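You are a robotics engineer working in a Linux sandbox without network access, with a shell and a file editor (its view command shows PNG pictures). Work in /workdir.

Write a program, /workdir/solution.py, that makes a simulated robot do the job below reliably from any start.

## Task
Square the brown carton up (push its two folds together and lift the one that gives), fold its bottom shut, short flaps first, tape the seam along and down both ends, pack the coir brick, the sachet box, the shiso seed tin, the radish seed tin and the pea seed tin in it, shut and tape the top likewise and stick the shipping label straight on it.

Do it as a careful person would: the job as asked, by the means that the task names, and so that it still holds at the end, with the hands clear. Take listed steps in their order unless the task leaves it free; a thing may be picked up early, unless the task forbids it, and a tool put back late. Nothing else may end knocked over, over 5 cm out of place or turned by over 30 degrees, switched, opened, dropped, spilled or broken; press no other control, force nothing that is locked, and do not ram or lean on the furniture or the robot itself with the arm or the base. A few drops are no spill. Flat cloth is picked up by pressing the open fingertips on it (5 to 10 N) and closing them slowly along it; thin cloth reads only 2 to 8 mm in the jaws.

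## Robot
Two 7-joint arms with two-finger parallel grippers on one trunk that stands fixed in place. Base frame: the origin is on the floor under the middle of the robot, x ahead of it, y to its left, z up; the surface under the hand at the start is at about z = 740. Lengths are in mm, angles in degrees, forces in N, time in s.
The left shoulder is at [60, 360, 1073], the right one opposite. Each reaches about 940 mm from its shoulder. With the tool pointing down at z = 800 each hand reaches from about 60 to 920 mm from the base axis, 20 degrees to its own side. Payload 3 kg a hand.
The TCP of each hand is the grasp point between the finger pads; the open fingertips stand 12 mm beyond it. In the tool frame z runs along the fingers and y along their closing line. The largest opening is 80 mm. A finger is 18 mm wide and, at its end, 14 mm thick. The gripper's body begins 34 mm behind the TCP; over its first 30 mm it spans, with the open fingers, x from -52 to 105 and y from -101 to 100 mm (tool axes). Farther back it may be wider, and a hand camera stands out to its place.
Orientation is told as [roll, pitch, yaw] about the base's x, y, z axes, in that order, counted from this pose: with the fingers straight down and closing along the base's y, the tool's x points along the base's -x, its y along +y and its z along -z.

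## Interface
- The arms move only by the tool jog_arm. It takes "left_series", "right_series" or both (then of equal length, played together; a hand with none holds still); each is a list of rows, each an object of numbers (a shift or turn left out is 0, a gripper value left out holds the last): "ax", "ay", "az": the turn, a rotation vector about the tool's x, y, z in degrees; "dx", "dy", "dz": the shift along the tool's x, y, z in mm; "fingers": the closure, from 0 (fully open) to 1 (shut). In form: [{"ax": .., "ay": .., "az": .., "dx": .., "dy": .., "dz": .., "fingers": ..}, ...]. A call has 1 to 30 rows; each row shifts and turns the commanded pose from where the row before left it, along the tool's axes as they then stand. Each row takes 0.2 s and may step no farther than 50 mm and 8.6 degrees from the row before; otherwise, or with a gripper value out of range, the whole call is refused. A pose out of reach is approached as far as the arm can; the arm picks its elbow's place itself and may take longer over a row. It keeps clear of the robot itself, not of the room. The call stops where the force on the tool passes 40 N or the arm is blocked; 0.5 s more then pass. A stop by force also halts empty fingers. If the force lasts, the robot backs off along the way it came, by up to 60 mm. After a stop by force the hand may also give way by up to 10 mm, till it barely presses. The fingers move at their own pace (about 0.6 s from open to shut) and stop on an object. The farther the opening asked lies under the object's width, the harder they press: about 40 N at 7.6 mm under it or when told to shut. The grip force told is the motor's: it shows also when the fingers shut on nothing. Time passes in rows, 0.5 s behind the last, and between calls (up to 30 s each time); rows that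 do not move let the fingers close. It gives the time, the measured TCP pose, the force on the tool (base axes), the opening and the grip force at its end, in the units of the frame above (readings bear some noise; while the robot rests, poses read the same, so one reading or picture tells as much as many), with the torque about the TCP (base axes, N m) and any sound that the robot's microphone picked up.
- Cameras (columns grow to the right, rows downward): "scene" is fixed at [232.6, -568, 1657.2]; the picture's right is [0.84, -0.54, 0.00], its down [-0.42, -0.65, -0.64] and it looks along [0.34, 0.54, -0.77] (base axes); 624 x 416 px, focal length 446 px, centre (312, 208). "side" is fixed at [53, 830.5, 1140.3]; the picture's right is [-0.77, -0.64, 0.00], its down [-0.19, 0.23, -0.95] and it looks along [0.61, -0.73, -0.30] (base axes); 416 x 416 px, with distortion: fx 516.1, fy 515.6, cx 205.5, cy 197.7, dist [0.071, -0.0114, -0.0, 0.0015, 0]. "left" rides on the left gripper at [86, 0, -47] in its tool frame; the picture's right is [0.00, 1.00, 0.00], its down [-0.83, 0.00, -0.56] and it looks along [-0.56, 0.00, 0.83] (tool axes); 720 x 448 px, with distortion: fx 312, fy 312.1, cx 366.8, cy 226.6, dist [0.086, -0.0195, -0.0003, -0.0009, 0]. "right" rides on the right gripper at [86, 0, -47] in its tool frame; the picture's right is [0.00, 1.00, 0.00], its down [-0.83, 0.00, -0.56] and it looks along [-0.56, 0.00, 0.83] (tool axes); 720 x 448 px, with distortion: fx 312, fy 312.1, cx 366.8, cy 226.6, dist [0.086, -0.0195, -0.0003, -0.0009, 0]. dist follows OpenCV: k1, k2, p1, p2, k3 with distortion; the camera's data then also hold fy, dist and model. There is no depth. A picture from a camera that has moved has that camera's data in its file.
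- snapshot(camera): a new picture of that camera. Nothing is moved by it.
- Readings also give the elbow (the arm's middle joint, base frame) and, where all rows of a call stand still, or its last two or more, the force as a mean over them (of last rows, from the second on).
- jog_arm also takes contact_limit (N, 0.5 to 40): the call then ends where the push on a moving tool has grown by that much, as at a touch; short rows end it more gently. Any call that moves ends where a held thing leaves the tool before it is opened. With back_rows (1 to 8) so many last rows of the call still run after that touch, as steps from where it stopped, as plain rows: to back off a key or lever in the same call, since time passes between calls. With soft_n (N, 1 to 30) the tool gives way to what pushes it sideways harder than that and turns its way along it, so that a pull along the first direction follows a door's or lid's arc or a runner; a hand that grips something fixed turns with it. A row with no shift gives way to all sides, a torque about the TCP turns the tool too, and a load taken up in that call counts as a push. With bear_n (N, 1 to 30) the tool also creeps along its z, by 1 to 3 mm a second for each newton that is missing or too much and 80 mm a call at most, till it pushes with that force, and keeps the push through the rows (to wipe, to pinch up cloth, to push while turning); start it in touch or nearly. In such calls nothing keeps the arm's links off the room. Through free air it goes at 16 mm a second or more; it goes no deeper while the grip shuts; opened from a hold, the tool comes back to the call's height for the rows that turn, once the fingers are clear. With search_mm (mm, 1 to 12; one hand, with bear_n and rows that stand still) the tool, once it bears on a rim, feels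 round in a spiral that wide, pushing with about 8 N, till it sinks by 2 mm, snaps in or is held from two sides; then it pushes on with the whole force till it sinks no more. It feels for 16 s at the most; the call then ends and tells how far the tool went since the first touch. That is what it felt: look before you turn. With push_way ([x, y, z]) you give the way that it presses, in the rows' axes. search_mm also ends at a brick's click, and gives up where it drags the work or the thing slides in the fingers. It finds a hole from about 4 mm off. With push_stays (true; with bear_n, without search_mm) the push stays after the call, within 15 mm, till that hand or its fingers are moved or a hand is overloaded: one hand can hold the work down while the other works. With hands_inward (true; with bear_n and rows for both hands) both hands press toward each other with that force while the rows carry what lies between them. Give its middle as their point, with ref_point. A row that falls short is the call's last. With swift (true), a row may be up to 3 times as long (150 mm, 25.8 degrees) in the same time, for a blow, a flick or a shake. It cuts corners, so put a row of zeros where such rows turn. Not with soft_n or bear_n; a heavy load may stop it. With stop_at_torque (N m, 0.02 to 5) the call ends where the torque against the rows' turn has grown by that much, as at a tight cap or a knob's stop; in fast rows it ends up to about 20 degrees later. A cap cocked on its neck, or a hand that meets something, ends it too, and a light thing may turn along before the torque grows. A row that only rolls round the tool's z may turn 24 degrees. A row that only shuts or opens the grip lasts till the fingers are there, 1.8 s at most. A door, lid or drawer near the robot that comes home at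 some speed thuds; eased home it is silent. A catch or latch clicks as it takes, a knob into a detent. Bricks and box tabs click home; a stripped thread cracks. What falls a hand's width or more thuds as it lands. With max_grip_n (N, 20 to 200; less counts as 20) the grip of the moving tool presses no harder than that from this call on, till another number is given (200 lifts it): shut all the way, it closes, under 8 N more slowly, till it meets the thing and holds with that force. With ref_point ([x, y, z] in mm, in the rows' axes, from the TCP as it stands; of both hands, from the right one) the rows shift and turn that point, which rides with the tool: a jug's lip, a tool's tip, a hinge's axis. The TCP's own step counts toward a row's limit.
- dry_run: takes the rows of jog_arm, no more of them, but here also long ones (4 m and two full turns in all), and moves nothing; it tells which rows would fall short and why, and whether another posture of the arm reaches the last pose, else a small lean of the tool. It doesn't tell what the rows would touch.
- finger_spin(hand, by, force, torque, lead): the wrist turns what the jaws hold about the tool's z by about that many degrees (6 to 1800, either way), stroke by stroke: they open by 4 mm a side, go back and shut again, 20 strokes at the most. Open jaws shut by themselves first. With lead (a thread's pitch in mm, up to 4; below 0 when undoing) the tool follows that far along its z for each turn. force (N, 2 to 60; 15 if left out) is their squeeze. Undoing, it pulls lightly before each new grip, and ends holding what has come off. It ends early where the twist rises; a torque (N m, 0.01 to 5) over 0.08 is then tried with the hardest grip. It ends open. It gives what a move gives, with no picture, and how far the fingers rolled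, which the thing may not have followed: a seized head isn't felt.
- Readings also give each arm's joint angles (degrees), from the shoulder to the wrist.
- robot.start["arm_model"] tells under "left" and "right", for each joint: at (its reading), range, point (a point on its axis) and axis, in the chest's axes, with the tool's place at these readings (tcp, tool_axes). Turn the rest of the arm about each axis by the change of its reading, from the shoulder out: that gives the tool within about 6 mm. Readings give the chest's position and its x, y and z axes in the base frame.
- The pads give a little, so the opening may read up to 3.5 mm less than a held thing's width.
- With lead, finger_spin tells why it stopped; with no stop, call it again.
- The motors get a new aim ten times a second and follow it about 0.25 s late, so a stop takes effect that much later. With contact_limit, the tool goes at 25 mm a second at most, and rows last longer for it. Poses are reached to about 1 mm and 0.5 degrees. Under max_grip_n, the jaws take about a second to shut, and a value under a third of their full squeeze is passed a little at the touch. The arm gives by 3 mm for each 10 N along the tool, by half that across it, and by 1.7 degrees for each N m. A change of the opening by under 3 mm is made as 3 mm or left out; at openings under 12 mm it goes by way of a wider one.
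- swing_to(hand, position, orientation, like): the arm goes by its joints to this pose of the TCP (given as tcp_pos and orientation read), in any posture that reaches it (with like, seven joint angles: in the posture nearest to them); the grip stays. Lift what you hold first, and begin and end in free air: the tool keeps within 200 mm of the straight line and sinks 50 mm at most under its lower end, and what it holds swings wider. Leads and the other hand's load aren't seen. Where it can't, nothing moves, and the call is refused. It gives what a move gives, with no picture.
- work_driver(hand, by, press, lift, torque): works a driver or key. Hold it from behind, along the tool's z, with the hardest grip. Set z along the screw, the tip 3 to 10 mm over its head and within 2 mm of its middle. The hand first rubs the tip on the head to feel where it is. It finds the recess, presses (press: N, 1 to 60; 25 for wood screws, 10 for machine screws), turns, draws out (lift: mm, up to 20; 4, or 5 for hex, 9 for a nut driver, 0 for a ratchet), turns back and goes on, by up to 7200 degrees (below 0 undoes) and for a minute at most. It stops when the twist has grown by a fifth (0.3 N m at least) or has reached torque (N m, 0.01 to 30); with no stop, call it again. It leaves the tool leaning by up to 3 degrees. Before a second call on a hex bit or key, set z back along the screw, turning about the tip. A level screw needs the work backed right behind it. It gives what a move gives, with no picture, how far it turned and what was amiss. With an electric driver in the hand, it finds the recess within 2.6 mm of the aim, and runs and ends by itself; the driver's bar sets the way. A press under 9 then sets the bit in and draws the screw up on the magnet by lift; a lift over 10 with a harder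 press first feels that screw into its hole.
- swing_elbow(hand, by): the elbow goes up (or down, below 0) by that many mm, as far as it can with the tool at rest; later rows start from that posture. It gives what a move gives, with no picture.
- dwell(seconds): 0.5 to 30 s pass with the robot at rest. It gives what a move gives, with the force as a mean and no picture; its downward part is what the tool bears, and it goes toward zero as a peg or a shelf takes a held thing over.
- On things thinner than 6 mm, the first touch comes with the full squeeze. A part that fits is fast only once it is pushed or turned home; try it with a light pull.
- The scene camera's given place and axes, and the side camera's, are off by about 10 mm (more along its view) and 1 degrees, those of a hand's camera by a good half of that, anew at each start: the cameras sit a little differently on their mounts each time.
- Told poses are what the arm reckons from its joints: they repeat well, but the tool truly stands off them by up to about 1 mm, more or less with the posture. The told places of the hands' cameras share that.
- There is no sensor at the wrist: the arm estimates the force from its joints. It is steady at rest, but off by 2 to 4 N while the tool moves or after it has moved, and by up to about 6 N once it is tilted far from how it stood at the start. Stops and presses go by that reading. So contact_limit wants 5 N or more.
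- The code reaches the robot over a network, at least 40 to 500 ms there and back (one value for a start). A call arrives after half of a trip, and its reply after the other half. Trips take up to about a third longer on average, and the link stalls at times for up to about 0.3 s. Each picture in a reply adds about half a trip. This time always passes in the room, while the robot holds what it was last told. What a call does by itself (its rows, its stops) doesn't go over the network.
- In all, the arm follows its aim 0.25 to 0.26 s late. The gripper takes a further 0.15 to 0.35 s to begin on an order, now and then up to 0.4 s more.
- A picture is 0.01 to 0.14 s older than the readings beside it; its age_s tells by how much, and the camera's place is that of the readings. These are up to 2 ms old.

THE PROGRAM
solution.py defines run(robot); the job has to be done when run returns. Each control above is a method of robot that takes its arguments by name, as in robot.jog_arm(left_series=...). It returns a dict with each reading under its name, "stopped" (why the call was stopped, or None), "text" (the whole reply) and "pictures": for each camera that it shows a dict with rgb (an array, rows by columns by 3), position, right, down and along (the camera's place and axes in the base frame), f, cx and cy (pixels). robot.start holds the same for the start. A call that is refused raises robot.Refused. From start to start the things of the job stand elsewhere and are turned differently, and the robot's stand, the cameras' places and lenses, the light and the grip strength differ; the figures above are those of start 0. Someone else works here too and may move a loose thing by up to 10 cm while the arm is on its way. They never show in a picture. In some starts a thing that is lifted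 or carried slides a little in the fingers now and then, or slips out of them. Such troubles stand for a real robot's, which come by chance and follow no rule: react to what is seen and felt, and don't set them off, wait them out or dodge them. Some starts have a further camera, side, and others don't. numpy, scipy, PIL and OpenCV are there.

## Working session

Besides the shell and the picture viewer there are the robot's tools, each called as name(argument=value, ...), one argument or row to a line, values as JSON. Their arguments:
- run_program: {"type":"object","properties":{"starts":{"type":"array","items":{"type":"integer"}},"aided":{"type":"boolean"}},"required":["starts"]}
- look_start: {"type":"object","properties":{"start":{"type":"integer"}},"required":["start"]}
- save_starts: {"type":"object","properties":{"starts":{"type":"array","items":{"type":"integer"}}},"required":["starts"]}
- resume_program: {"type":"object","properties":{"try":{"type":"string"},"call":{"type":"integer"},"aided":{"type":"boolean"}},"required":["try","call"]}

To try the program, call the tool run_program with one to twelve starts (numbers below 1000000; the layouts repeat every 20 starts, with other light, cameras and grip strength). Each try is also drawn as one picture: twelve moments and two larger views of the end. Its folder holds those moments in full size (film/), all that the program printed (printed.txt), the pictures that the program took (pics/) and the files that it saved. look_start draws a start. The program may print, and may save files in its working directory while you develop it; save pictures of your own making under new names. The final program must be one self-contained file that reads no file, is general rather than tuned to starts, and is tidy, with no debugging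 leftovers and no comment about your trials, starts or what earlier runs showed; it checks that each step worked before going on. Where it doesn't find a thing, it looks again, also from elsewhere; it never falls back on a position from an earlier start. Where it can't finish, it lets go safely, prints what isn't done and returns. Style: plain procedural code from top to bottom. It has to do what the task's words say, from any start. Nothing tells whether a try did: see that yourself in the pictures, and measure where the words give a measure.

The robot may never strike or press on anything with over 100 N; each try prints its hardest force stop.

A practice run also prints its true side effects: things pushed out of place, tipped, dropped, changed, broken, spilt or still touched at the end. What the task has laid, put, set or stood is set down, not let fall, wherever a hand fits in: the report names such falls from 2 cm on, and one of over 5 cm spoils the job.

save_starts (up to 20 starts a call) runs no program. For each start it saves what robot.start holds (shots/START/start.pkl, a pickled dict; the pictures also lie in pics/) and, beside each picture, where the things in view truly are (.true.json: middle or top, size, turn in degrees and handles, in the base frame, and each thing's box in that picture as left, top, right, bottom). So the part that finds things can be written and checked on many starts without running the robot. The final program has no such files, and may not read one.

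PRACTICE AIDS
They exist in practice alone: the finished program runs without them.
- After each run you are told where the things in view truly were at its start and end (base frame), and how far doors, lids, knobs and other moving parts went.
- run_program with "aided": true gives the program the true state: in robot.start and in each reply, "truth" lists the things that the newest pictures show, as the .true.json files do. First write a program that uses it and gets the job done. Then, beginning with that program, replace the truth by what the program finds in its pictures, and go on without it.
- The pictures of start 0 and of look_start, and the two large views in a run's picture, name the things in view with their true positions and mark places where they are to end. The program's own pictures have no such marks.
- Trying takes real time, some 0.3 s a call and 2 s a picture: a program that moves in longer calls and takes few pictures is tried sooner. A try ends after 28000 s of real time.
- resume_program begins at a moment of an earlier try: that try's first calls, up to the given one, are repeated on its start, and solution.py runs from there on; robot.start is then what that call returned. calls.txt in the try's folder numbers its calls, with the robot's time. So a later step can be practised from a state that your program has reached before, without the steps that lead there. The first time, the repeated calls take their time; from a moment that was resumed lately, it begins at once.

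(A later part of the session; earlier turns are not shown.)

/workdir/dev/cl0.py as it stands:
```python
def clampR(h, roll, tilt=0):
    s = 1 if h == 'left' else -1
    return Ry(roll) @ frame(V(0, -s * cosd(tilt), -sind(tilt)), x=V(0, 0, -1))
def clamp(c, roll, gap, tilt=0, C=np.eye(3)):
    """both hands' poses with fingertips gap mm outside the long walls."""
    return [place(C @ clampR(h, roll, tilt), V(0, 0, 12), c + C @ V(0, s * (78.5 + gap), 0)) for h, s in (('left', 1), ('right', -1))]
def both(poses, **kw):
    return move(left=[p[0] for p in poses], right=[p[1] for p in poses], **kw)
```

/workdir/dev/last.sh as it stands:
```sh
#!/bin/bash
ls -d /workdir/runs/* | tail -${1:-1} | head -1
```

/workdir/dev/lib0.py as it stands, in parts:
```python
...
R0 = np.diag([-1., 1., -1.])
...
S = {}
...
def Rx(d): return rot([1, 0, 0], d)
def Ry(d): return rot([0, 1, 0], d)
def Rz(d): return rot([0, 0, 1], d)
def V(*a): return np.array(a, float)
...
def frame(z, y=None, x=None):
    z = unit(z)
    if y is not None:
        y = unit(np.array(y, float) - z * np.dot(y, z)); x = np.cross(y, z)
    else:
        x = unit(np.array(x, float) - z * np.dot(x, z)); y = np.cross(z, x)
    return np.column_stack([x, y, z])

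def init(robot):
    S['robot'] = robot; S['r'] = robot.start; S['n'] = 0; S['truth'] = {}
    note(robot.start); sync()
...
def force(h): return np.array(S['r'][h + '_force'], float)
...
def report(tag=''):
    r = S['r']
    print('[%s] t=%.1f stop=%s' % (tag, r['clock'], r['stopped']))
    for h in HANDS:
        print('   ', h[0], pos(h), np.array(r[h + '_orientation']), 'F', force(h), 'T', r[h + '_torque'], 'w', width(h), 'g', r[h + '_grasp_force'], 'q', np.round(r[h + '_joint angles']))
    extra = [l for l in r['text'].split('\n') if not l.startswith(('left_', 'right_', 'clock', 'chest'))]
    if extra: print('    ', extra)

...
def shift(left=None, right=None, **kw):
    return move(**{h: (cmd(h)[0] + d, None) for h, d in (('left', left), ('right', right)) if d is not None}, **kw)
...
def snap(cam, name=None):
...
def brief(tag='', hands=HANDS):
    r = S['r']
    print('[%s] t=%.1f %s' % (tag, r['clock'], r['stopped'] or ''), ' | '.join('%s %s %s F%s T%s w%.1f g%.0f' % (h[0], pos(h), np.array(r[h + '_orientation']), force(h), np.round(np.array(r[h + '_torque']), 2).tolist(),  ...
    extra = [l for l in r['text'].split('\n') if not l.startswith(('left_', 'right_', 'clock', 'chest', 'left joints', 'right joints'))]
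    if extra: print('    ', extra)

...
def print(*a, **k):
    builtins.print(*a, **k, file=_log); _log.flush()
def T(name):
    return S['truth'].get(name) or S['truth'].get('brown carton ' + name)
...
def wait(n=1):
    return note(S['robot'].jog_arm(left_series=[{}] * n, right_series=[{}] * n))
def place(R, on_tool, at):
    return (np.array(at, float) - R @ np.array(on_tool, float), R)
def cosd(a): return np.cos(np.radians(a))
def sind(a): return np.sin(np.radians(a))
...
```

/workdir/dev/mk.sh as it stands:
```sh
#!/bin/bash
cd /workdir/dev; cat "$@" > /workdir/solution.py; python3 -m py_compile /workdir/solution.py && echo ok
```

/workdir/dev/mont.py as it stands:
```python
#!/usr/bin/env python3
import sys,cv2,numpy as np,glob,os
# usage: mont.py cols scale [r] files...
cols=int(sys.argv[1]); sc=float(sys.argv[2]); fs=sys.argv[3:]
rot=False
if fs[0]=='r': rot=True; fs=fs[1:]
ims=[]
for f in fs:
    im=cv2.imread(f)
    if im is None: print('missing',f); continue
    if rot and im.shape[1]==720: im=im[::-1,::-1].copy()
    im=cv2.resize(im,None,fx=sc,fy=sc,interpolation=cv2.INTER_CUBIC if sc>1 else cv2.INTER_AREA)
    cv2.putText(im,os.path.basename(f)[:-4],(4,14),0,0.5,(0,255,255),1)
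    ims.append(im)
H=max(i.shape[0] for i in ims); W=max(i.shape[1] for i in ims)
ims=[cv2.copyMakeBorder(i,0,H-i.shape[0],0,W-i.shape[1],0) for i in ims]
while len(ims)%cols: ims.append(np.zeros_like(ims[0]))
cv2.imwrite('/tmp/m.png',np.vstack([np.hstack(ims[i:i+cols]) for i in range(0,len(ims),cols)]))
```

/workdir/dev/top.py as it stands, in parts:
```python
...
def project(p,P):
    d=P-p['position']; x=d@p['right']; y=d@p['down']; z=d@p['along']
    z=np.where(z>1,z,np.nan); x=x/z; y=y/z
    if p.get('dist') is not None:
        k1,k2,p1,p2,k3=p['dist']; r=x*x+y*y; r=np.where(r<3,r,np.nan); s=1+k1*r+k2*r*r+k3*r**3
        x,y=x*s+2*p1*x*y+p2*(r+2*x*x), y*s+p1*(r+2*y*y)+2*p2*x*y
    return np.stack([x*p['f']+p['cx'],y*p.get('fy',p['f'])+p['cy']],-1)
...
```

```bash
cd /workdir/dev; d=$(./last.sh); echo $d; cat $d/log.txt; ./mont.py 3 1 $d/s0.png $d/s1.png $d/s2.png $d/s3.png
```

```text
/workdir/runs/021_start16
start t=48 c=[559.0, 175.0, 852.0] yaw -90.0 tilt 80 [('left', 80.4)]  | FL[ 1.7 -0.9 -0.2] FR[0.7 0.  0.5] 
[] t=47.8 stop=None
    l [ 560.2  264.  1038.1] [  0.1  15.  -90. ] F [ 1.7 -0.9 -0.2] T [0.17, 0.06, 0.07] w 48.1 g 0.1 q [  8.  -2.   7. 126. -16.  61. -66.]
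    r [ 559.9 -149.6  930.6] [ -0.2 -32.9  89.9] F [0.7 0.  0.5] T [0.18, 0.25, 0.01] w 48.1 g 0.0 q [ -32.   14.   50.  133.   40.   34. -106.]
     ["right joints allow a turn about the tool's z of: [230.0, -170.0]"]
[pre] t=52.6 stop=None
    l [558.8 243.6 960.5] [-90.2   0.    0.1] F [ 0.9 -0.7  0.2] T [0.15, 0.0, 0.3] w 64.0 g 0.1 q [-13.  24.   2. 127.  80.  95. -61.]
    r [558.8 -38.5 960.4] [90.4  0.1  0.2] F [-1.6  0.3  2.9] T [-0.36, 0.28, -0.34] w 64.0 g 0.0 q [-36.  39.  54. 125.  85.  58. -62.]
     ["left joints allow a turn about the tool's z of: [140.0, -180.0]", "right joints allow a turn about the tool's z of: [180.0, -150.0]"]
near t=54 c=[559.0, 175.0, 852.0] yaw -90.0 tilt 80 [('left', 80.4)]  | FL[ 0.6  0.7 -0.3] FR[-0.8  0.3  2.5] 
clamped t=58 c=[559.0, 179.0, 853.0] yaw -91.0 tilt 90 [('left', 89.8)]  | FL[0.9 8.3 2.9] FR[-0.8 -7.2  5.4] 
[] t=57.9  l [558.6 193.  901.5] [-90.2  -0.1   0.2] F[0.9 8.3 2.9] T[-0.01, 0.0, 0.22] w64.5 g1 | r [559.8  11.7 901.2] [89.9  0.   0.1] F[-0.8 -7.2  5.4] T[-0.34, 0.2, -0.01] w63.5 g0
lifted t=62 c=[559.0, 180.0, 931.0] yaw -178.0 tilt 90 [('left', 90.3)]  | FL[ 0.5  5.2 -1.2] FR[-1.1 -6.4  1.4] 
tipped t=69 c=[556.0, 168.0, 903.0] yaw -180.0 tilt 90 [('left', 89.7)]  | FL[ 0.8  5.6 -0.8] FR[-0.7 -5.3  1.4] 
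[] t=69.0 stop=None
    l [604.  181.9 905.2] [ 28.6  90.  118.7] F [ 0.8  5.6 -0.8] T [0.03, 0.0, 0.29] w 64.0 g 0.1 q [ -7.  35.   4. 117.  86.  89.  28.]
    r [603.9   0.2 904.6] [140.9  89.8  51. ] F [-0.7 -5.3  1.4] T [-0.21, 0.21, 0.06] w 64.0 g 0.3 q [-24.  51.  46. 111.  82.  56.  28.]
     ["left joints allow a turn about the tool's z of: [230.0, -90.0]", "right joints allow a turn about the tool's z of: [90.0, -240.0]"]
     {'centre': [556.0, 168.0, 903.0], 'size': [220.0, 101.0, 4.0], 'yaw': -180.0, 'tilt': 90}
    inside {'top': [555.0, 91.0, 947.0], 'size': [208.0, 138.0], 'yaw': -180.0}
    back wall {'centre': [556.0, 14.0, 903.0], 'axis': [-0.03, 0.0, 1.0], 'pivot': [446.0, 16.0, 900.0], 'now': 90.3}
    front bottom flap {'centre': [554.0, 167.0, 992.0], 'axis': [1.0, 0.0, 0.03], 'pivot': [555.0, 168.0, 953.0], 'now': 0.1}
    back bottom flap {'centre': [553.0, 14.0, 991.0], 'axis': [-1.0, 0.0, -0.03], 'pivot': [554.0, 14.0, 953.0], 'now': 0.0}
    back top flap {'centre': [558.0, 14.0, 814.0], 'axis': [1.0, 0.0, 0.03], 'pivot': [557.0, 14.0, 852.0], 'now': 0.1}
    front top flap {'centre': [558.0, 168.0, 814.0], 'axis': [-1.0, 0.0, -0.03], 'pivot': [557.0, 168.0, 852.0], 'now': 0.0}
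    left wall {'centre': [668.0, 91.0, 905.0], 'axis': [-0.03, 0.0, 1.0], 'pivot': [666.0, 16.0, 905.0], 'now': 89.7}
    left bottom flap {'centre': [665.0, 91.0, 990.0], 'axis': [0.0, -1.0, 0.0], 'pivot': [666.0, 91.0, 952.0], 'now': 0.0}
    left top flap {'centre': [670.0, 91.0, 821.0], 'axis': [0.0, 1.0, 0.0], 'pivot': [669.0, 91.0, 859.0], 'now': 0.0}
low t=71 c=[556.0, 168.0, 872.0] yaw -180.0 tilt 90 [('left', 90.0)]  | FL[0.2 4.8 0.8] FR[-1.6 -3.6  2.3] 
down t=74 c=[556.0, 168.0, 866.0] yaw -180.0 tilt 90 [('left', 89.9)]  | FL[0.6 6.4 6.4] FR[-0.8 -4.9  8. ] 
open t=76 c=[556.0, 168.0, 866.0] yaw -180.0 tilt 90 [('left', 89.8)]  | FL[ 0.1 -0.9 -0.2] FR[0.  1.3 1.6] 
     {'centre': [556.0, 168.0, 866.0], 'size': [220.0, 101.0, 4.0], 'yaw': -180.0, 'tilt': 90}
    inside {'top': [556.0, 91.0, 911.0], 'size': [208.0, 138.0], 'yaw': -180.0}
    back wall {'centre': [556.0, 14.0, 866.0], 'axis': [0.0, 0.0, 1.0], 'pivot': [446.0, 16.0, 866.0], 'now': 90.2}
    front top flap {'centre': [556.0, 168.0, 778.0], 'axis': [-1.0, 0.0, 0.0], 'pivot': [556.0, 168.0, 816.0], 'now': 0.0}
    back top flap {'centre': [556.0, 14.0, 778.0], 'axis': [1.0, 0.0, 0.0], 'pivot': [556.0, 14.0, 816.0], 'now': 0.0}
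    back bottom flap {'centre': [556.0, 14.0, 955.0], 'axis': [-1.0, 0.0, 0.0], 'pivot': [556.0, 14.0, 917.0], 'now': 0.0}
    front bottom flap {'centre': [556.0, 168.0, 955.0], 'axis': [1.0, 0.0, 0.0], 'pivot': [556.0, 168.0, 917.0], 'now': 0.1}
    left wall {'centre': [668.0, 91.0, 866.0], 'axis': [0.0, 0.0, 1.0], 'pivot': [666.0, 16.0, 866.0], 'now': 89.8}
    left top flap {'centre': [668.0, 91.0, 782.0], 'axis': [0.0, 1.0, 0.0], 'pivot': [668.0, 91.0, 820.0], 'now': 0.0}
    left bottom flap {'centre': [668.0, 91.0, 951.0], 'axis': [0.0, -1.0, 0.0], 'pivot': [668.0, 91.0, 913.0], 'now': 0.0}
```

View /tmp/m.png

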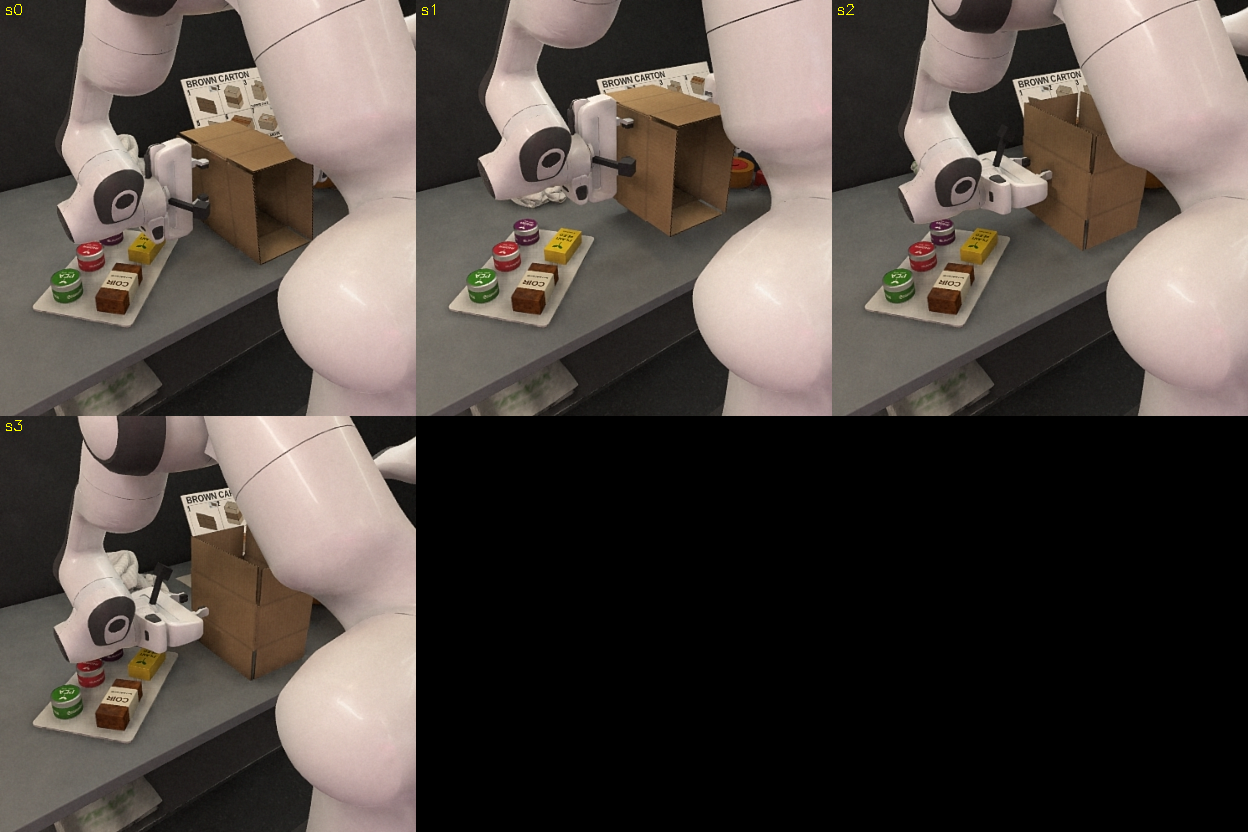

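```bash
cd /workdir/dev; tail -5 /workdir/runs/021_start16/calls.txt; cat > fl0.py <<'E'
def carton():
    """centre of the standing carton at table level, and its frame."""
    t = T('brown carton'); a = (t['yaw'] + 90) % 180 - 90
    C = Rz(a); w = T('back wall') or t
    p = V(t['centre'][0], t['centre'][1], 0)
    side = np.sign((C.T @ (p - V(*T('inside')['top'][:2], 0)))[1])
    return p - C @ V(0, side * 77, 0), C
def fl(tag=''):
    seen = {x['name'] for x in S['r'].get('truth', [])}
    c = T('brown carton')
    flaps = ' '.join('%s%s=%.0f' % (n.split()[2][:2], n.split()[3][0].upper(), t['now']) for n, t in sorted(S['truth'].items()) if n.endswith('flap') and abs(t['now']) > 1 and n in seen)
    walls = [t['now'] for n, t in S['truth'].items() if n.endswith('wall') and n in seen]
    extra = [l for l in S['r']['text'].split('\n') if not l.startswith(('left_', 'right_', 'clock', 'chest', 'left joints', 'right joints'))]
    print('%s t=%.0f c=%s yaw %s tilt %s %s %s | FL%s FR%s %s %s' % (tag, S['r']['clock'], c['centre'], c['yaw'], c['tilt'], walls[:1], flaps, force('left'), force('right'), (S['r']['stopped'] or '')[:300], extra or ''))
E
cat > e17.py <<'E'
def run(robot):
    init(robot); snap('scene'); fl('start')
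    o = V(556, 91, 0)
    shift(left=V(0, 60, 60), right=V(0, -60, 60), lf=1, rf=1)
    RL = Rz(-90) @ R0; RR = Rz(90) @ R0
    print(RL[:, 0])
    def splay(a, r, tilt=0):
        out = []
        for h, s, R in (('left', 1, RL), ('right', -1, RR)):
            out.append(place(Rx(-s * tilt) @ R, V(9, 0, 12), o + V(0, s * (75 + r * sind(a)), 917 + r * cosd(a))))
        return out
    P = splay(-3, 120)
    both([[(p + V(0, s * 100, 0), R) for (p, R), s in zip(P, (1, -1))], P]); report('above')
    both([splay(-5, 60)], mm=10); snap('side', 's0'); snap('left'); fl('in'); brief()
    last = -5
    for a in (15, 30, 45, 60, 75, 90):
        both([splay(t, 60) for t in np.linspace(last, a, 4)[1:]], mm=6); wait(2); last = a; fl('out %d' % a)
    snap('side', 's1'); snap('left')
    both([splay(t, 60) for t in np.linspace(90, 15, 6)[1:]], mm=10); fl('back'); snap('left'); fl()
    robot.dwell(seconds=10); snap('side', 's2'); fl('later')
    shift(left=V(0, 60, 100), right=V(0, -60, 100)); snap('side', 's3'); fl('free')
E
./mk.sh lib0.py cl0.py fl0.py e17.py
```

```text
42 72.7 s jog_arm
43 74.2 s jog_arm
44 76.5 s jog_arm
45 76.8 s snapshot
46 77.4 s snapshot
ok
```

resume_program(
  try="021_start16",
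  call=44,
  aided=true,
)

```text
start 16: the program ran to its end; ended at 126 s after 26 calls; force stops 0; side effects: none; picture: runs/022_start16/film.png
truly, at the start (base frame, mm): brown carton middle [560.0, 105.0, 742.0], turned -90.0 degrees; coir brick middle [514.0, 429.0, 763.0], turned 44.0 degrees; brown carton inside top [515.0, 105.0, 818.0], turned -90.0 degrees; sachet box middle [606.0, 323.0, 761.0], turned 37.0 degrees; shiso seed tin middle [691.0, 368.0, 766.0], turned 33.0 degrees; radish seed tin middle [631.0, 438.0, 766.0], turned 43.0 degrees; pea seed tin middle [571.0, 507.0, 766.0], turned 53.0 degrees; shipping label middle [622.0, -400.0, 815.0], turned -90.0 degrees; brown carton back bottom flap middle [471.0, -45.0, 751.0], turned to 0.0 degrees (shut 90.0, open 0.0); brown carton right bottom flap middle [475.0, -80.0, 744.0], turned to -0.0 degrees (shut 90.0, open 0.0); brown carton back wall middle [560.0, -45.0, 751.0], turned to 178.0 degrees (shut 90.0, open 0.0); brown carton right wall middle [560.0, -80.0, 744.0], turned to 2.0 degrees (shut 90.0, open 0.0); picking board middle [595.0, 406.0, 743.0], turned 41.0 degrees; brown carton back top flap middle [649.0, -45.0, 751.0], turned to 0.0 degrees (shut 90.0, open 0.0); brown carton right top flap middle [645.0, -80.0, 744.0], turned to -0.0 degrees (shut 90.0, open 0.0); brown carton front bottom flap middle [471.0, 105.0, 742.0], turned to 0.0 degrees (shut 90.0, open 0.0)
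truly, at the end (base frame, mm): brown carton middle [556.0, 168.0, 866.0], turned -180.0 degrees; coir brick middle [514.0, 429.0, 763.0], turned 44.0 degrees; brown carton inside top [557.0, 91.0, 911.0], turned -180.0 degrees; sachet box middle [606.0, 323.0, 761.0], turned 37.0 degrees; shiso seed tin middle [691.0, 368.0, 766.0], turned 33.0 degrees; radish seed tin middle [631.0, 438.0, 766.0], turned 43.0 degrees; pea seed tin middle [571.0, 507.0, 766.0], turned 53.0 degrees; shipping label middle [622.0, -400.0, 815.0], turned -90.0 degrees; brown carton front bottom flap middle [556.0, 197.0, 942.0], turned to -49.7 degrees (shut 90.0, open 0.0); brown carton back bottom flap middle [555.0, -15.0, 942.0], turned to -49.5 degrees (shut 90.0, open 0.0); brown carton left bottom flap middle [667.0, 92.0, 951.0], turned to 0.0 degrees (shut 90.0, open 0.0); brown carton right bottom flap middle [444.0, 91.0, 951.0], turned to 0.1 degrees (shut 90.0, open 0.0); brown carton back wall middle [554.0, 14.0, 866.0], turned to 91.2 degrees (shut 90.0, open 0.0); brown carton left wall middle [667.0, 92.0, 866.0], turned to 88.8 degrees (shut 90.0, open 0.0); brown carton right wall middle [443.0, 90.0, 866.0], turned to 88.8 degrees (shut 90.0, open 0.0); brown carton front top flap middle [556.0, 168.0, 778.0], turned to 0.2 degrees (shut 90.0, open 0.0)
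truly, parts that move: brown carton back bottom flap turns from 90 (shut) to 0 (open) degrees: 0 at the start, -89.9 to 0 on the way, -49.5 at the end; brown carton right bottom flap turns from 90 (shut) to 0 (open) degrees: -0 at the start, -0 to 0.1 on the way, 0.1 at the end; brown carton back wall turns from 90 (shut) to 0 (open) degrees: 178 at the start, 89.7 to 178 on the way, 91.2 at the end; brown carton right wall turns from 90 (shut) to 0 (open) degrees: 2 at the start, 2 to 90 on the way, 88.8 at the end; brown carton back top flap turns from 90 (shut) to 0 (open) degrees: 0 at the start, -0.2 to 0.1 on the way, -0 at the end; brown carton right top flap turns from 90 (shut) to 0 (open) degrees: -0 at the start, -0 to -0 on the way, -0 at the end; brown carton front bottom flap turns from 90 (shut) to 0 (open) degrees: 0 at the start, -90.2 to 0.1 on the way, -49.7 at the end; brown carton left wall turns from 90 (shut) to 0 (open) degrees: 80.4 at the start, 80.4 to 90.3 on the way, 88.8 at the end
```

```bash
cd /workdir/dev; d=$(./last.sh); echo $d; cat $d/log.txt; ./mont.py 4 0.8 $d/s0.png $d/s1.png $d/s2.png $d/s3.png
```

```text
/workdir/runs/022_start16
start t=76 c=[556.0, 168.0, 866.0] yaw -180.0 tilt 90 [90.2]  | FL[ 0.1 -0.9 -0.2] FR[0.  1.3 1.6]  
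[-0.  1.  0.]
[above] t=86.6 stop=None
    l [ 556.3  150.7 1049.2] [ -0.1   0.  -89.9] F [0.4 0.6 1.7] T [0.02, -0.01, 0.02] w 0.0 g 15.1 q [-64.  26.  93. 121. -29.  64. -46.]
    r [ 556.1   31.1 1048.7] [ 0.1  0.1 90. ] F [ 0.4  0.3 -0.2] T [-0.05, 0.04, -0.01] w 0.0 g 15.4 q [ -9.  25.  55. 100. -22.  66. -38.]
     ["left joints allow a turn about the tool's z of: [180.0, -80.0]", "right joints allow a turn about the tool's z of: [160.0, -190.0]"]
in t=89 c=[556.0, 168.0, 866.0] yaw -180.0 tilt 90 [90.2]  | FL[ 1.  -1.   1.1] FR[-0.2  0.1  0.4]  
[] t=88.9  l [555.3 152.2 988.5] [ -0.1   0.  -90. ] F[ 1.  -1.   1.1] T[0.17, 0.11, 0.01] w0.0 g15 | r [556.1  30.7 989.1] [ 0.1  0.  90. ] F[-0.2  0.1  0.4] T[0.0, 0.04, 0.19] w0.0 g16
out 15 t=93 c=[556.0, 168.0, 866.0] yaw -180.0 tilt 90 [91.0] baB=-13 frB=-13 | FL[ 0.2 -6.3  2.3] FR[0.1 5.5 1.2]  
out 30 t=96 c=[556.0, 168.0, 866.0] yaw -180.0 tilt 90 [91.0] baB=-28 frB=-28 | FL[ 1.1 -6.8  3.7] FR[-0.3  6.2  2.7]  
out 45 t=99 c=[556.0, 168.0, 866.0] yaw -180.0 tilt 90 [91.0] baB=-43 frB=-44 | FL[ 0.7 -5.9  6.2] FR[-1.3  4.3  3.3]  
out 60 t=102 c=[556.0, 168.0, 866.0] yaw -180.0 tilt 90 [91.0] baB=-59 frB=-59 | FL[ 0.5 -3.3  6.7] FR[-1.3  2.1  6.1]  
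out 75 t=104 c=[556.0, 168.0, 866.0] yaw -180.0 tilt 90 [90.9] baB=-74 frB=-75 | FL[ 2.5 -1.8  5.9] FR[-0.8  0.5  6.4]  
out 90 t=107 c=[556.0, 168.0, 866.0] yaw -180.0 tilt 90 [90.9] baB=-90 frB=-90 | FL[0.1 0.4 7.5] FR[ 0.1 -0.8  4.4]  
back t=111 c=[556.0, 168.0, 866.0] yaw -180.0 tilt 90 [91.2] baB=-50 frB=-50 | FL[ 0.7 -0.4  1.1] FR[-0.1 -1.1 -1.3]  
 t=111 c=[556.0, 168.0, 866.0] yaw -180.0 tilt 90 [91.2] baB=-50 frB=-50 | FL[ 0.7 -0.4  1.1] FR[-0.1 -1.1 -1.3]  
later t=111 c=[556.0, 168.0, 866.0] yaw -180.0 tilt 90 [91.2] baB=-50 frB=-50 | FL[ 0.7 -0.4  1.1] FR[-0.1 -1.1 -1.3]  
free t=125 c=[556.0, 168.0, 866.0] yaw -180.0 tilt 90 [91.2] baB=-50 frB=-50 | FL[ 1.3  0.3 -0.8] FR[ 0.4  0.3 -0.3]  
```

View /tmp/m.png

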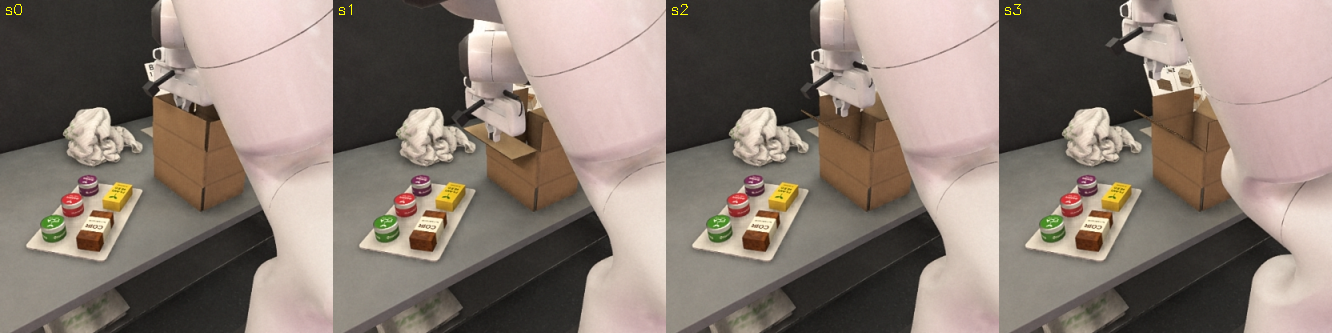

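```bash
cd /workdir/dev; cat top.py; sed -n 1,200p vis.py; ls /workdir/shots/0/pics; python3 -c "
import json;d=json.load(open('/workdir/shots/0/pics/'+sorted(__import__('os').listdir('/workdir/shots/0/pics'))[0]));print(str(d)[:600])"
```

```text
import numpy as np,cv2,pickle
def project(p,P):
    d=P-p['position']; x=d@p['right']; y=d@p['down']; z=d@p['along']
    z=np.where(z>1,z,np.nan); x=x/z; y=y/z
    if p.get('dist') is not None:
        k1,k2,p1,p2,k3=p['dist']; r=x*x+y*y; r=np.where(r<3,r,np.nan); s=1+k1*r+k2*r*r+k3*r**3
        x,y=x*s+2*p1*x*y+p2*(r+2*x*x), y*s+p1*(r+2*y*y)+2*p2*x*y
    return np.stack([x*p['f']+p['cx'],y*p.get('fy',p['f'])+p['cy']],-1)
def topview(p,z,x0,x1,y0,y1,res):
    X,Y=np.meshgrid(np.arange(x1,x0,-res),np.arange(y1,y0,-res),indexing='ij')
    uv=np.nan_to_num(project(p,np.stack([X,Y,X*0+z],-1)),nan=-9).astype(np.float32)
    return cv2.remap(p['rgb'],uv[...,0],uv[...,1],cv2.INTER_LINEAR)
if __name__=='__main__':
    ims=[]
    for i in range(20):
        s=pickle.load(open(f'../shots/{i}/start.pkl','rb'))
        im=topview(s['pictures']['scene'],745,150,1000,-700,700,3)[:,:,::-1].copy()
        for x in range(200,1000,100): cv2.line(im,(0,int((1000-x)/3)),(8,int((1000-x)/3)),(0,255,255)); cv2.putText(im,str(x),(10,int((1000-x)/3)+4),0,.3,(0,255,255))
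        for y in range(-600,700,200): cv2.putText(im,str(y),(int((700-y)/3)-8,280),0,.3,(0,255,255))
        cv2.putText(im,str(i),(420,20),0,.7,(0,255,0),2)
        ims.append(im)
    cv2.imwrite('/tmp/m.png',np.vstack([np.hstack(ims[i:i+4]) for i in range(0,20,4)]))
import numpy as np, cv2
from scipy.spatial.transform import Rotation as Rot
from scipy.optimize import least_squares

def camera_of(pic, fix=None):
    axes = np.column_stack([pic['right'], pic['down'], pic['along']])
    u, _, vt = np.linalg.svd(axes); axes = u @ vt
    place = np.array(pic['position'], float)
    if fix is None: fix = pic.get('fix', np.zeros(6))
    return place + axes @ fix[:3], axes @ Rot.from_rotvec(np.radians(fix[3:])).as_matrix()

def project(pic, P):
    place, axes = camera_of(pic)
    d = (np.asarray(P, float) - place) @ axes
    z = np.where(d[..., 2] > 1, d[..., 2], np.nan)
    x, y = d[..., 0] / z, d[..., 1] / z
    if pic.get('dist') is not None:
        k1, k2, p1, p2, k3 = pic['dist']
        r = x * x + y * y
        r = np.where(r < 3, r, np.nan)
        s = 1 + r * (k1 + r * (k2 + r * k3))
        x, y = x * s + 2 * p1 * x * y + p2 * (r + 2 * x * x), y * s + p1 * (r + 2 * y * y) + 2 * p2 * x * y
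    return np.nan_to_num(np.stack([x * pic['f'] + pic['cx'], y * pic.get('fy', pic['f']) + pic['cy']], -1), nan=-999)

def rays(pic, uv):
    K = np.array([[pic['f'], 0, pic['cx']], [0, pic.get('fy', pic['f']), pic['cy']], [0, 0, 1]])
    n = cv2.undistortPointsIter(np.asarray(uv, float).reshape(-1, 1, 2), K, pic.get('dist'), None, None, (3, 20, 1e-6)).reshape(-1, 2)
    place, axes = camera_of(pic)
    d = np.column_stack([n, np.ones(len(n))]) @ axes.T
    return place, d / np.linalg.norm(d, axis=1)[:, None]

def on_plane(pic, uv, z):
    o, d = rays(pic, uv)
    return o + d * ((z - o[2]) / d[:, 2])[:, None]

def finger_mask(pic):
    h, w = pic['rgb'].shape[:2]
    m = np.full((h, w), 255, np.uint8)
    cv2.fillPoly(m, [np.array([[60, 448], [150, 335], [265, 320], [265, 448]]), np.array([[470, 448], [470, 320], [590, 335], [680, 448]])], 0)
    return m

def plan_view(pic, z, centre, half, res):
    a = np.arange(-half, half, res)
    X, Y = np.meshgrid(centre[0] - a, centre[1] - a, indexing='ij')
    uv = project(pic, np.stack([X, Y, np.full_like(X, z)], -1)).astype(np.float32)
    return cv2.remap(pic['rgb'], uv[..., 0], uv[..., 1], cv2.INTER_CUBIC), cv2.remap(finger_mask(pic), uv[..., 0], uv[..., 1], cv2.INTER_NEAREST)

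def calibrate(pics, centre, z=775, verbose=False):
    sift = cv2.SIFT_create(contrastThreshold=0.02, enable_precise_upscale=True)
    feats = []
    half, res = 330, 0.8
    for pic in pics:
        pic['fix'] = np.zeros(6)
        im, mask = plan_view(pic, z, centre, half, res)
        kp, des = sift.detectAndCompute(cv2.cvtColor(im, cv2.COLOR_RGB2GRAY), cv2.erode(mask, np.ones((15, 15))))
        keep = [i for i, k in enumerate(kp) if k.size < 14]
        pt = np.array([kp[i].pt for i in keep])
        P = np.column_stack([centre[0] + half - pt[:, 1] * res, centre[1] + half - pt[:, 0] * res, np.full(len(pt), z)])
        place, axes = camera_of(pic)
        d = (P - place) @ axes
        feats.append((P, d / np.linalg.norm(d, axis=1)[:, None], des[keep]))
    pairs = []
    for i in range(len(pics)):
        for j in range(i):
            near = (np.linalg.norm(feats[i][0][:, None] - feats[j][0][None], axis=2) < 60).astype(np.uint8)
            m = [a[0] for a in cv2.BFMatcher().knnMatch(feats[i][2], feats[j][2], k=2, mask=near) if len(a) == 2 and a[0].distance < min(0.7 * a[1].distance, 230)]
            if m: pairs.append((i, j, feats[i][1][[a.queryIdx for a in m]], feats[j][1][[a.trainIdx for a in m]]))
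    def errors(fix):
        cams = [camera_of(p, fix) for p in pics]
        out = []
        for i, j, a, b in pairs:
            a, b = a @ cams[i][1].T, b @ cams[j][1].T
            base = cams[i][0] - cams[j][0]
            spread = np.hypot(np.linalg.norm(np.cross(base, a), axis=1), np.linalg.norm(np.cross(base, b), axis=1))
            out.append(np.cross(a, b) @ base / spread * pics[i]['f'])
        return np.concatenate(out)
    fix = np.zeros(6)
    prior = np.array([5, 5, 7, .6, .6, .6])
    for scale in (10, 6, 3, 2, 1, 1, 0.6, 0.6):
        weight = 1 / (1 + (errors(fix) / scale) ** 2)
        fix = least_squares(lambda f: np.concatenate([errors(f) * weight, f / prior * 2]), fix).x
    e = errors(fix)
    if verbose: print('n', len(e), 'inl', (abs(e) < 1).sum(), 'med', np.median(abs(e)).round(2), 'before', np.median(abs(errors(np.zeros(6)))).round(2), 'fix', fix.round(2), [len(p[2]) for p in pairs])
    for p in pics: p['fix'] = fix
    return fix
000_left.json
000_left.png
000_left.true.json
000_right.json
000_right.png
000_right.true.json
000_scene.json
000_scene.png
000_scene.true.json
000_side.json
000_side.png
000_side.true.json
{'position': [459.9, 389.7, 1076.5], 'right': [0.0015, 1.0, 0.0006], 'down': [0.8277, -0.0016, 0.5612], 'along': [0.5612, -0.0004, -0.8277], 'f': 312.0, 'cx': 366.8, 'cy': 226.6, 'fy': 312.1, 'dist': [0.086, -0.0195, -0.0003, -0.0009, 0], 'model': 'radial', 'age_s': 0.046}
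```

```bash
cd /workdir/dev; cat > top2.py <<'E'
import numpy as np,cv2,pickle,json,sys
from top import project
def tv(p,z,o,a,x0,x1,y0,y1,res):
    X,Y=np.meshgrid(np.arange(x1,x0,-res),np.arange(y1,y0,-res),indexing='ij')
    c,s=np.cos(a),np.sin(a)
    uv=np.nan_to_num(project(p,np.stack([o[0]+c*X-s*Y,o[1]+s*X+c*Y,X*0+z],-1)),nan=-9).astype(np.float32)
    return cv2.remap(p['rgb'],uv[...,0],uv[...,1],cv2.INTER_LINEAR)
ims=[]
for i in range(20):
    s=pickle.load(open(f'../shots/{i}/start.pkl','rb'))
    tt={}
    for cam in ('scene','left','right','side'):
        try:
            d=json.load(open(f'../shots/{i}/pics/000_{cam}.true.json'))
        except FileNotFoundError: continue
        for t in (d if isinstance(d,list) else d['things']): tt[t['name']]=t
    c=tt['brown carton']; a=np.radians(c['yaw']+90)
    print(i,c['centre'],c['yaw']+90, [ (n[:5],np.round([np.cos(a)*(tt[n]['centre'][0]-c['centre'][0])+np.sin(a)*(tt[n]['centre'][1]-c['centre'][1]),-np.sin(a)*(tt[n]['centre'][0]-c['centre'][0])+np.cos(a)*(tt[n]['centre'][1]-c['centre'][1])]).astype(int).tolist(),round(tt[n]['yaw']-c['yaw']-90)) for n in ('red tape gun','picking board','shipping label') if n in tt])
    res=3
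    im=tv(s['pictures']['scene'],741,c['centre'],a,-300,500,-600,450,res)[:,:,::-1].copy()
    for x in range(-200,500,100): cv2.line(im,(0,int((500-x)/res)),(350,int((500-x)/res)),(0,255,255) if x else (0,0,255),1) if x in (-200,0,200) else None
    cv2.line(im,(150,0),(150,300),(0,0,255))
    cv2.putText(im,str(i),(5,20),0,.7,(0,255,0),2)
    ims.append(im)
cv2.imwrite('/tmp/m.png',np.vstack([np.hstack(ims[i:i+4]) for i in range(0,20,4)]))
E
python3 top2.py
```

```text
0 [589.0, 55.0, 742.0] -3.0 [('picki', [21, 316], 35), ('shipp', [77, -509], -98)]
1 [456.0, 78.0, 742.0] 0.0 [('picki', [78, 320], -81), ('shipp', [56, -534], -99)]
2 [405.0, 29.0, 742.0] 21.0 [('red t', [-26, -332], -8), ('picki', [234, 268], -177), ('shipp', [-62, -491], -113)]
3 [587.0, 50.0, 742.0] 2.0 [('shipp', [55, -570], -84)]
4 [483.0, 106.0, 742.0] 20.0 [('shipp', [-129, -500], -112)]
5 [425.0, 116.0, 742.0] 31.0 [('red t', [-119, -339], -20), ('picki', [224, 223], 43), ('shipp', [-221, -480], -121)]
6 [610.0, 135.0, 742.0] 4.0 [('picki', [52, 293], 3), ('shipp', [1, -542], -99)]
7 [410.0, 105.0, 742.0] 0.0 [('picki', [55, 338], 73), ('shipp', [62, -505], -90)]
8 [560.0, 5.0, 742.0] 0.0 [('picki', [-3, 304], -90), ('shipp', [62, -505], -90)]
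9 [460.0, -45.0, 742.0] 0.0 [('shipp', [62, -505], -90)]
10 [648.0, 204.0, 742.0] 12.0 [('red t', [-102, -344], -2), ('shipp', [-67, -564], -97)]
11 [582.0, 53.0, 742.0] -5.0 [('red t', [58, -372], 18), ('picki', [41, 257], 100), ('shipp', [126, -550], -89)]
12 [537.0, -24.0, 742.0] 10.0 [('picki', [154, 311], -49), ('shipp', [-8, -533], -100)]
13 [401.0, 47.0, 742.0] -8.0 [('picki', [26, 321], 39), ('shipp', [157, -491], -86)]
14 [580.0, 84.0, 742.0] 25.0 [('picki', [175, 268], 4), ('shipp', [-145, -528], -124)]
15 [503.0, 77.0, 742.0] -4.0 [('picki', [90, 329], -167), ('shipp', [156, -538], -75)]
16 [560.0, 105.0, 742.0] 0.0 [('picki', [35, 301], 41), ('shipp', [62, -505], -90)]Traceback (most recent call last):
  File "/workdir/dev/top2.py", line 17, in <module>
    c=tt['brown carton']; a=np.radians(c['yaw']+90)
      ~~^^^^^^^^^^^^^^^^
KeyError: 'brown carton'
```

View /tmp/m.png

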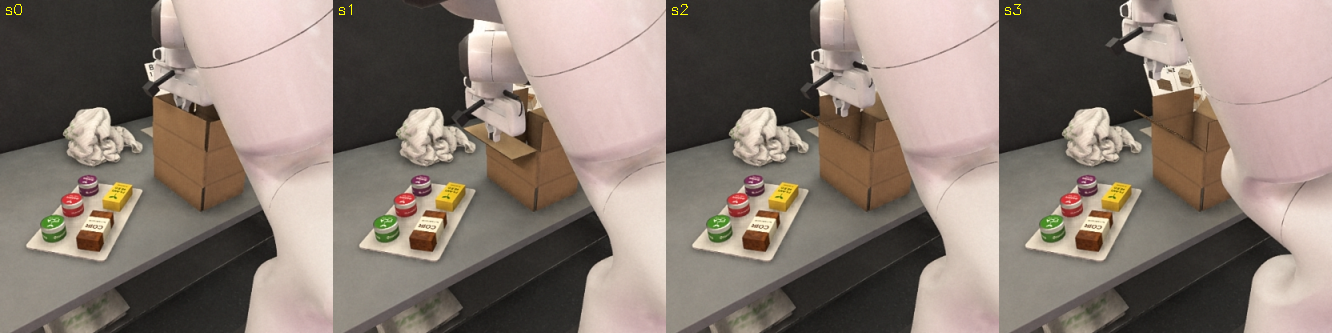

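```bash
cd /workdir/dev; python3 - <<'E'
s=open('top2.py').read()
s=s.replace("c=tt['brown carton']; a=np.radians(c['yaw']+90)","c=tt.get('brown carton',dict(centre=[500,50,742],yaw=-90)); a=0")
s=s.replace("round(tt[n]['yaw']-c['yaw']-90)","round(tt[n]['yaw'])")
open('top2.py','w').write(s)
E
python3 top2.py
```

```text
0 [589.0, 55.0, 742.0] -3.0 [('picki', [37, 314], 32), ('shipp', [50, -512], -101)]
1 [456.0, 78.0, 742.0] 0.0 [('picki', [78, 320], -81), ('shipp', [56, -534], -99)]
2 [405.0, 29.0, 742.0] 21.0 [('red t', [95, -319], 13), ('picki', [122, 334], -156), ('shipp', [118, -481], -92)]
3 [587.0, 50.0, 742.0] 2.0 [('shipp', [75, -568], -82)]
4 [483.0, 106.0, 742.0] 20.0 [('shipp', [50, -514], -92)]
5 [425.0, 116.0, 742.0] 31.0 [('red t', [73, -352], 11), ('picki', [77, 306], 74), ('shipp', [58, -525], -90)]
6 [610.0, 135.0, 742.0] 4.0 [('picki', [31, 296], 7), ('shipp', [39, -541], -95)]
7 [410.0, 105.0, 742.0] 0.0 [('picki', [55, 338], 73), ('shipp', [62, -505], -90)]
8 [560.0, 5.0, 742.0] 0.0 [('picki', [-3, 304], -90), ('shipp', [62, -505], -90)]
9 [460.0, -45.0, 742.0] 0.0 [('shipp', [62, -505], -90)]
10 [648.0, 204.0, 742.0] 12.0 [('red t', [-28, -358], 10), ('shipp', [52, -566], -85)]
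11 [582.0, 53.0, 742.0] -5.0 [('red t', [25, -376], 13), ('picki', [63, 252], 95), ('shipp', [78, -559], -94)]
12 [537.0, -24.0, 742.0] 10.0 [('picki', [98, 333], -39), ('shipp', [85, -526], -90)]
13 [401.0, 47.0, 742.0] -8.0 [('picki', [70, 314], 31), ('shipp', [87, -508], -94)]
14 [580.0, 84.0, 742.0] 25.0 [('picki', [45, 317], 29), ('shipp', [92, -540], -99)]
15 [503.0, 77.0, 742.0] -4.0 [('picki', [113, 322], -171), ('shipp', [118, -548], -79)]
16 [560.0, 105.0, 742.0] 0.0 [('picki', [35, 301], 41), ('shipp', [62, -505], -90)]
17 [500, 50, 742] 0 [('red t', [-10, -337], 9), ('picki', [-34, 304], -170), ('shipp', [50, -504], -94)]
18 [545.0, 11.0, 742.0] 22.0 [('red t', [56, -338], 9), ('shipp', [76, -519], -85)]
19 [481.0, 61.0, 742.0] 1.0 [('picki', [93, 313], 41), ('shipp', [91, -511], -90)]
```

View /tmp/m.png

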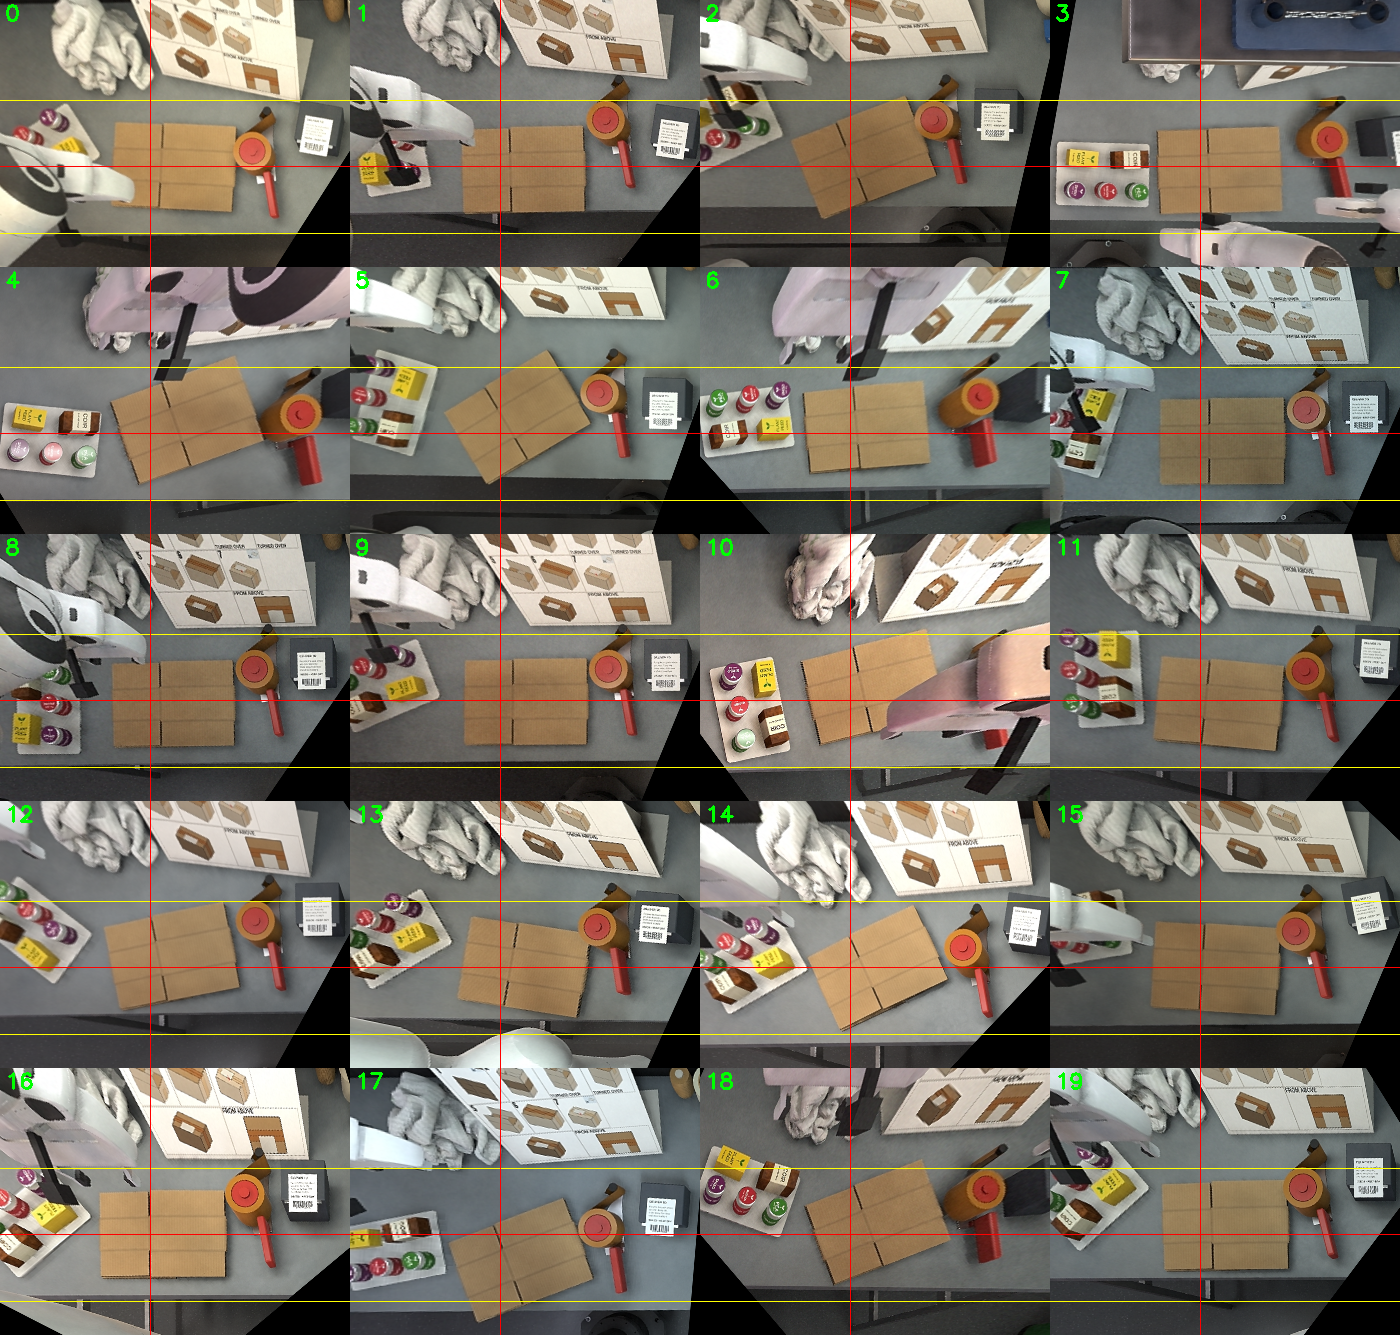

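```bash
cd /workdir/dev; tail -4 /workdir/runs/022_start16/calls.txt; cat >> fl0.py <<'E'
def on_flap(pivot, inward, a, r, R, w=0.0):
    """pose whose closed fingertips touch the outer face of a flap folded by a, r from its hinge."""
    u = inward * sind(a) + V(0, 0, cosd(a)); n = -inward * cosd(a) + V(0, 0, sind(a))
    reach = 9 * abs(R[:, 0] @ n) + (14 + w / 2) * abs(R[:, 1] @ n)
    return place(R, V(0, 0, 12), pivot + r * u + (1.75 + reach) * n)
E
cat > e18.py <<'E'
def run(robot):
    init(robot); snap('scene'); fl('start')
    o = V(556, 91, 0)
    RL = Ry(12) @ Rz(-179.9) @ R0; RR = Ry(-12) @ R0
    def short(a, r, up=0):
        return [on_flap(o + V(112, 0, 913 + up), V(-1, 0, 0), a, r, RL), on_flap(o + V(-112, 0, 913 + up), V(1, 0, 0), a, r, RR)]
    both([short(-10, 60, 70)]); report('above')
    both([short(-10, 60)], mm=10); snap('side', 's0'); snap('left'); fl('in'); brief()
    last = -10
    rad = lambda a: np.interp(a, [30, 90], [60, 45])
    for a in (15, 30, 60, 90, 105, 120, 135):
        both([short(t, rad(t)) for t in np.linspace(last, a, 4)[1:]], mm=6); wait(2); last = a; fl('in %d' % a)
    snap('side', 's1'); report()
    both([short(t, 45) for t in np.linspace(135, 75, 5)[1:]], mm=10); fl('back'); snap('left', 'l1'); fl()
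    shift(left=V(0, 0, 100), right=V(0, 0, 100)); snap('side', 's3'); snap('left', 'l2'); fl('free')
E
./mk.sh lib0.py cl0.py fl0.py e18.py
```

```text
67 122.5 s dwell
68 122.8 s snapshot
69 125.2 s jog_arm
70 125.6 s snapshot
ok
```

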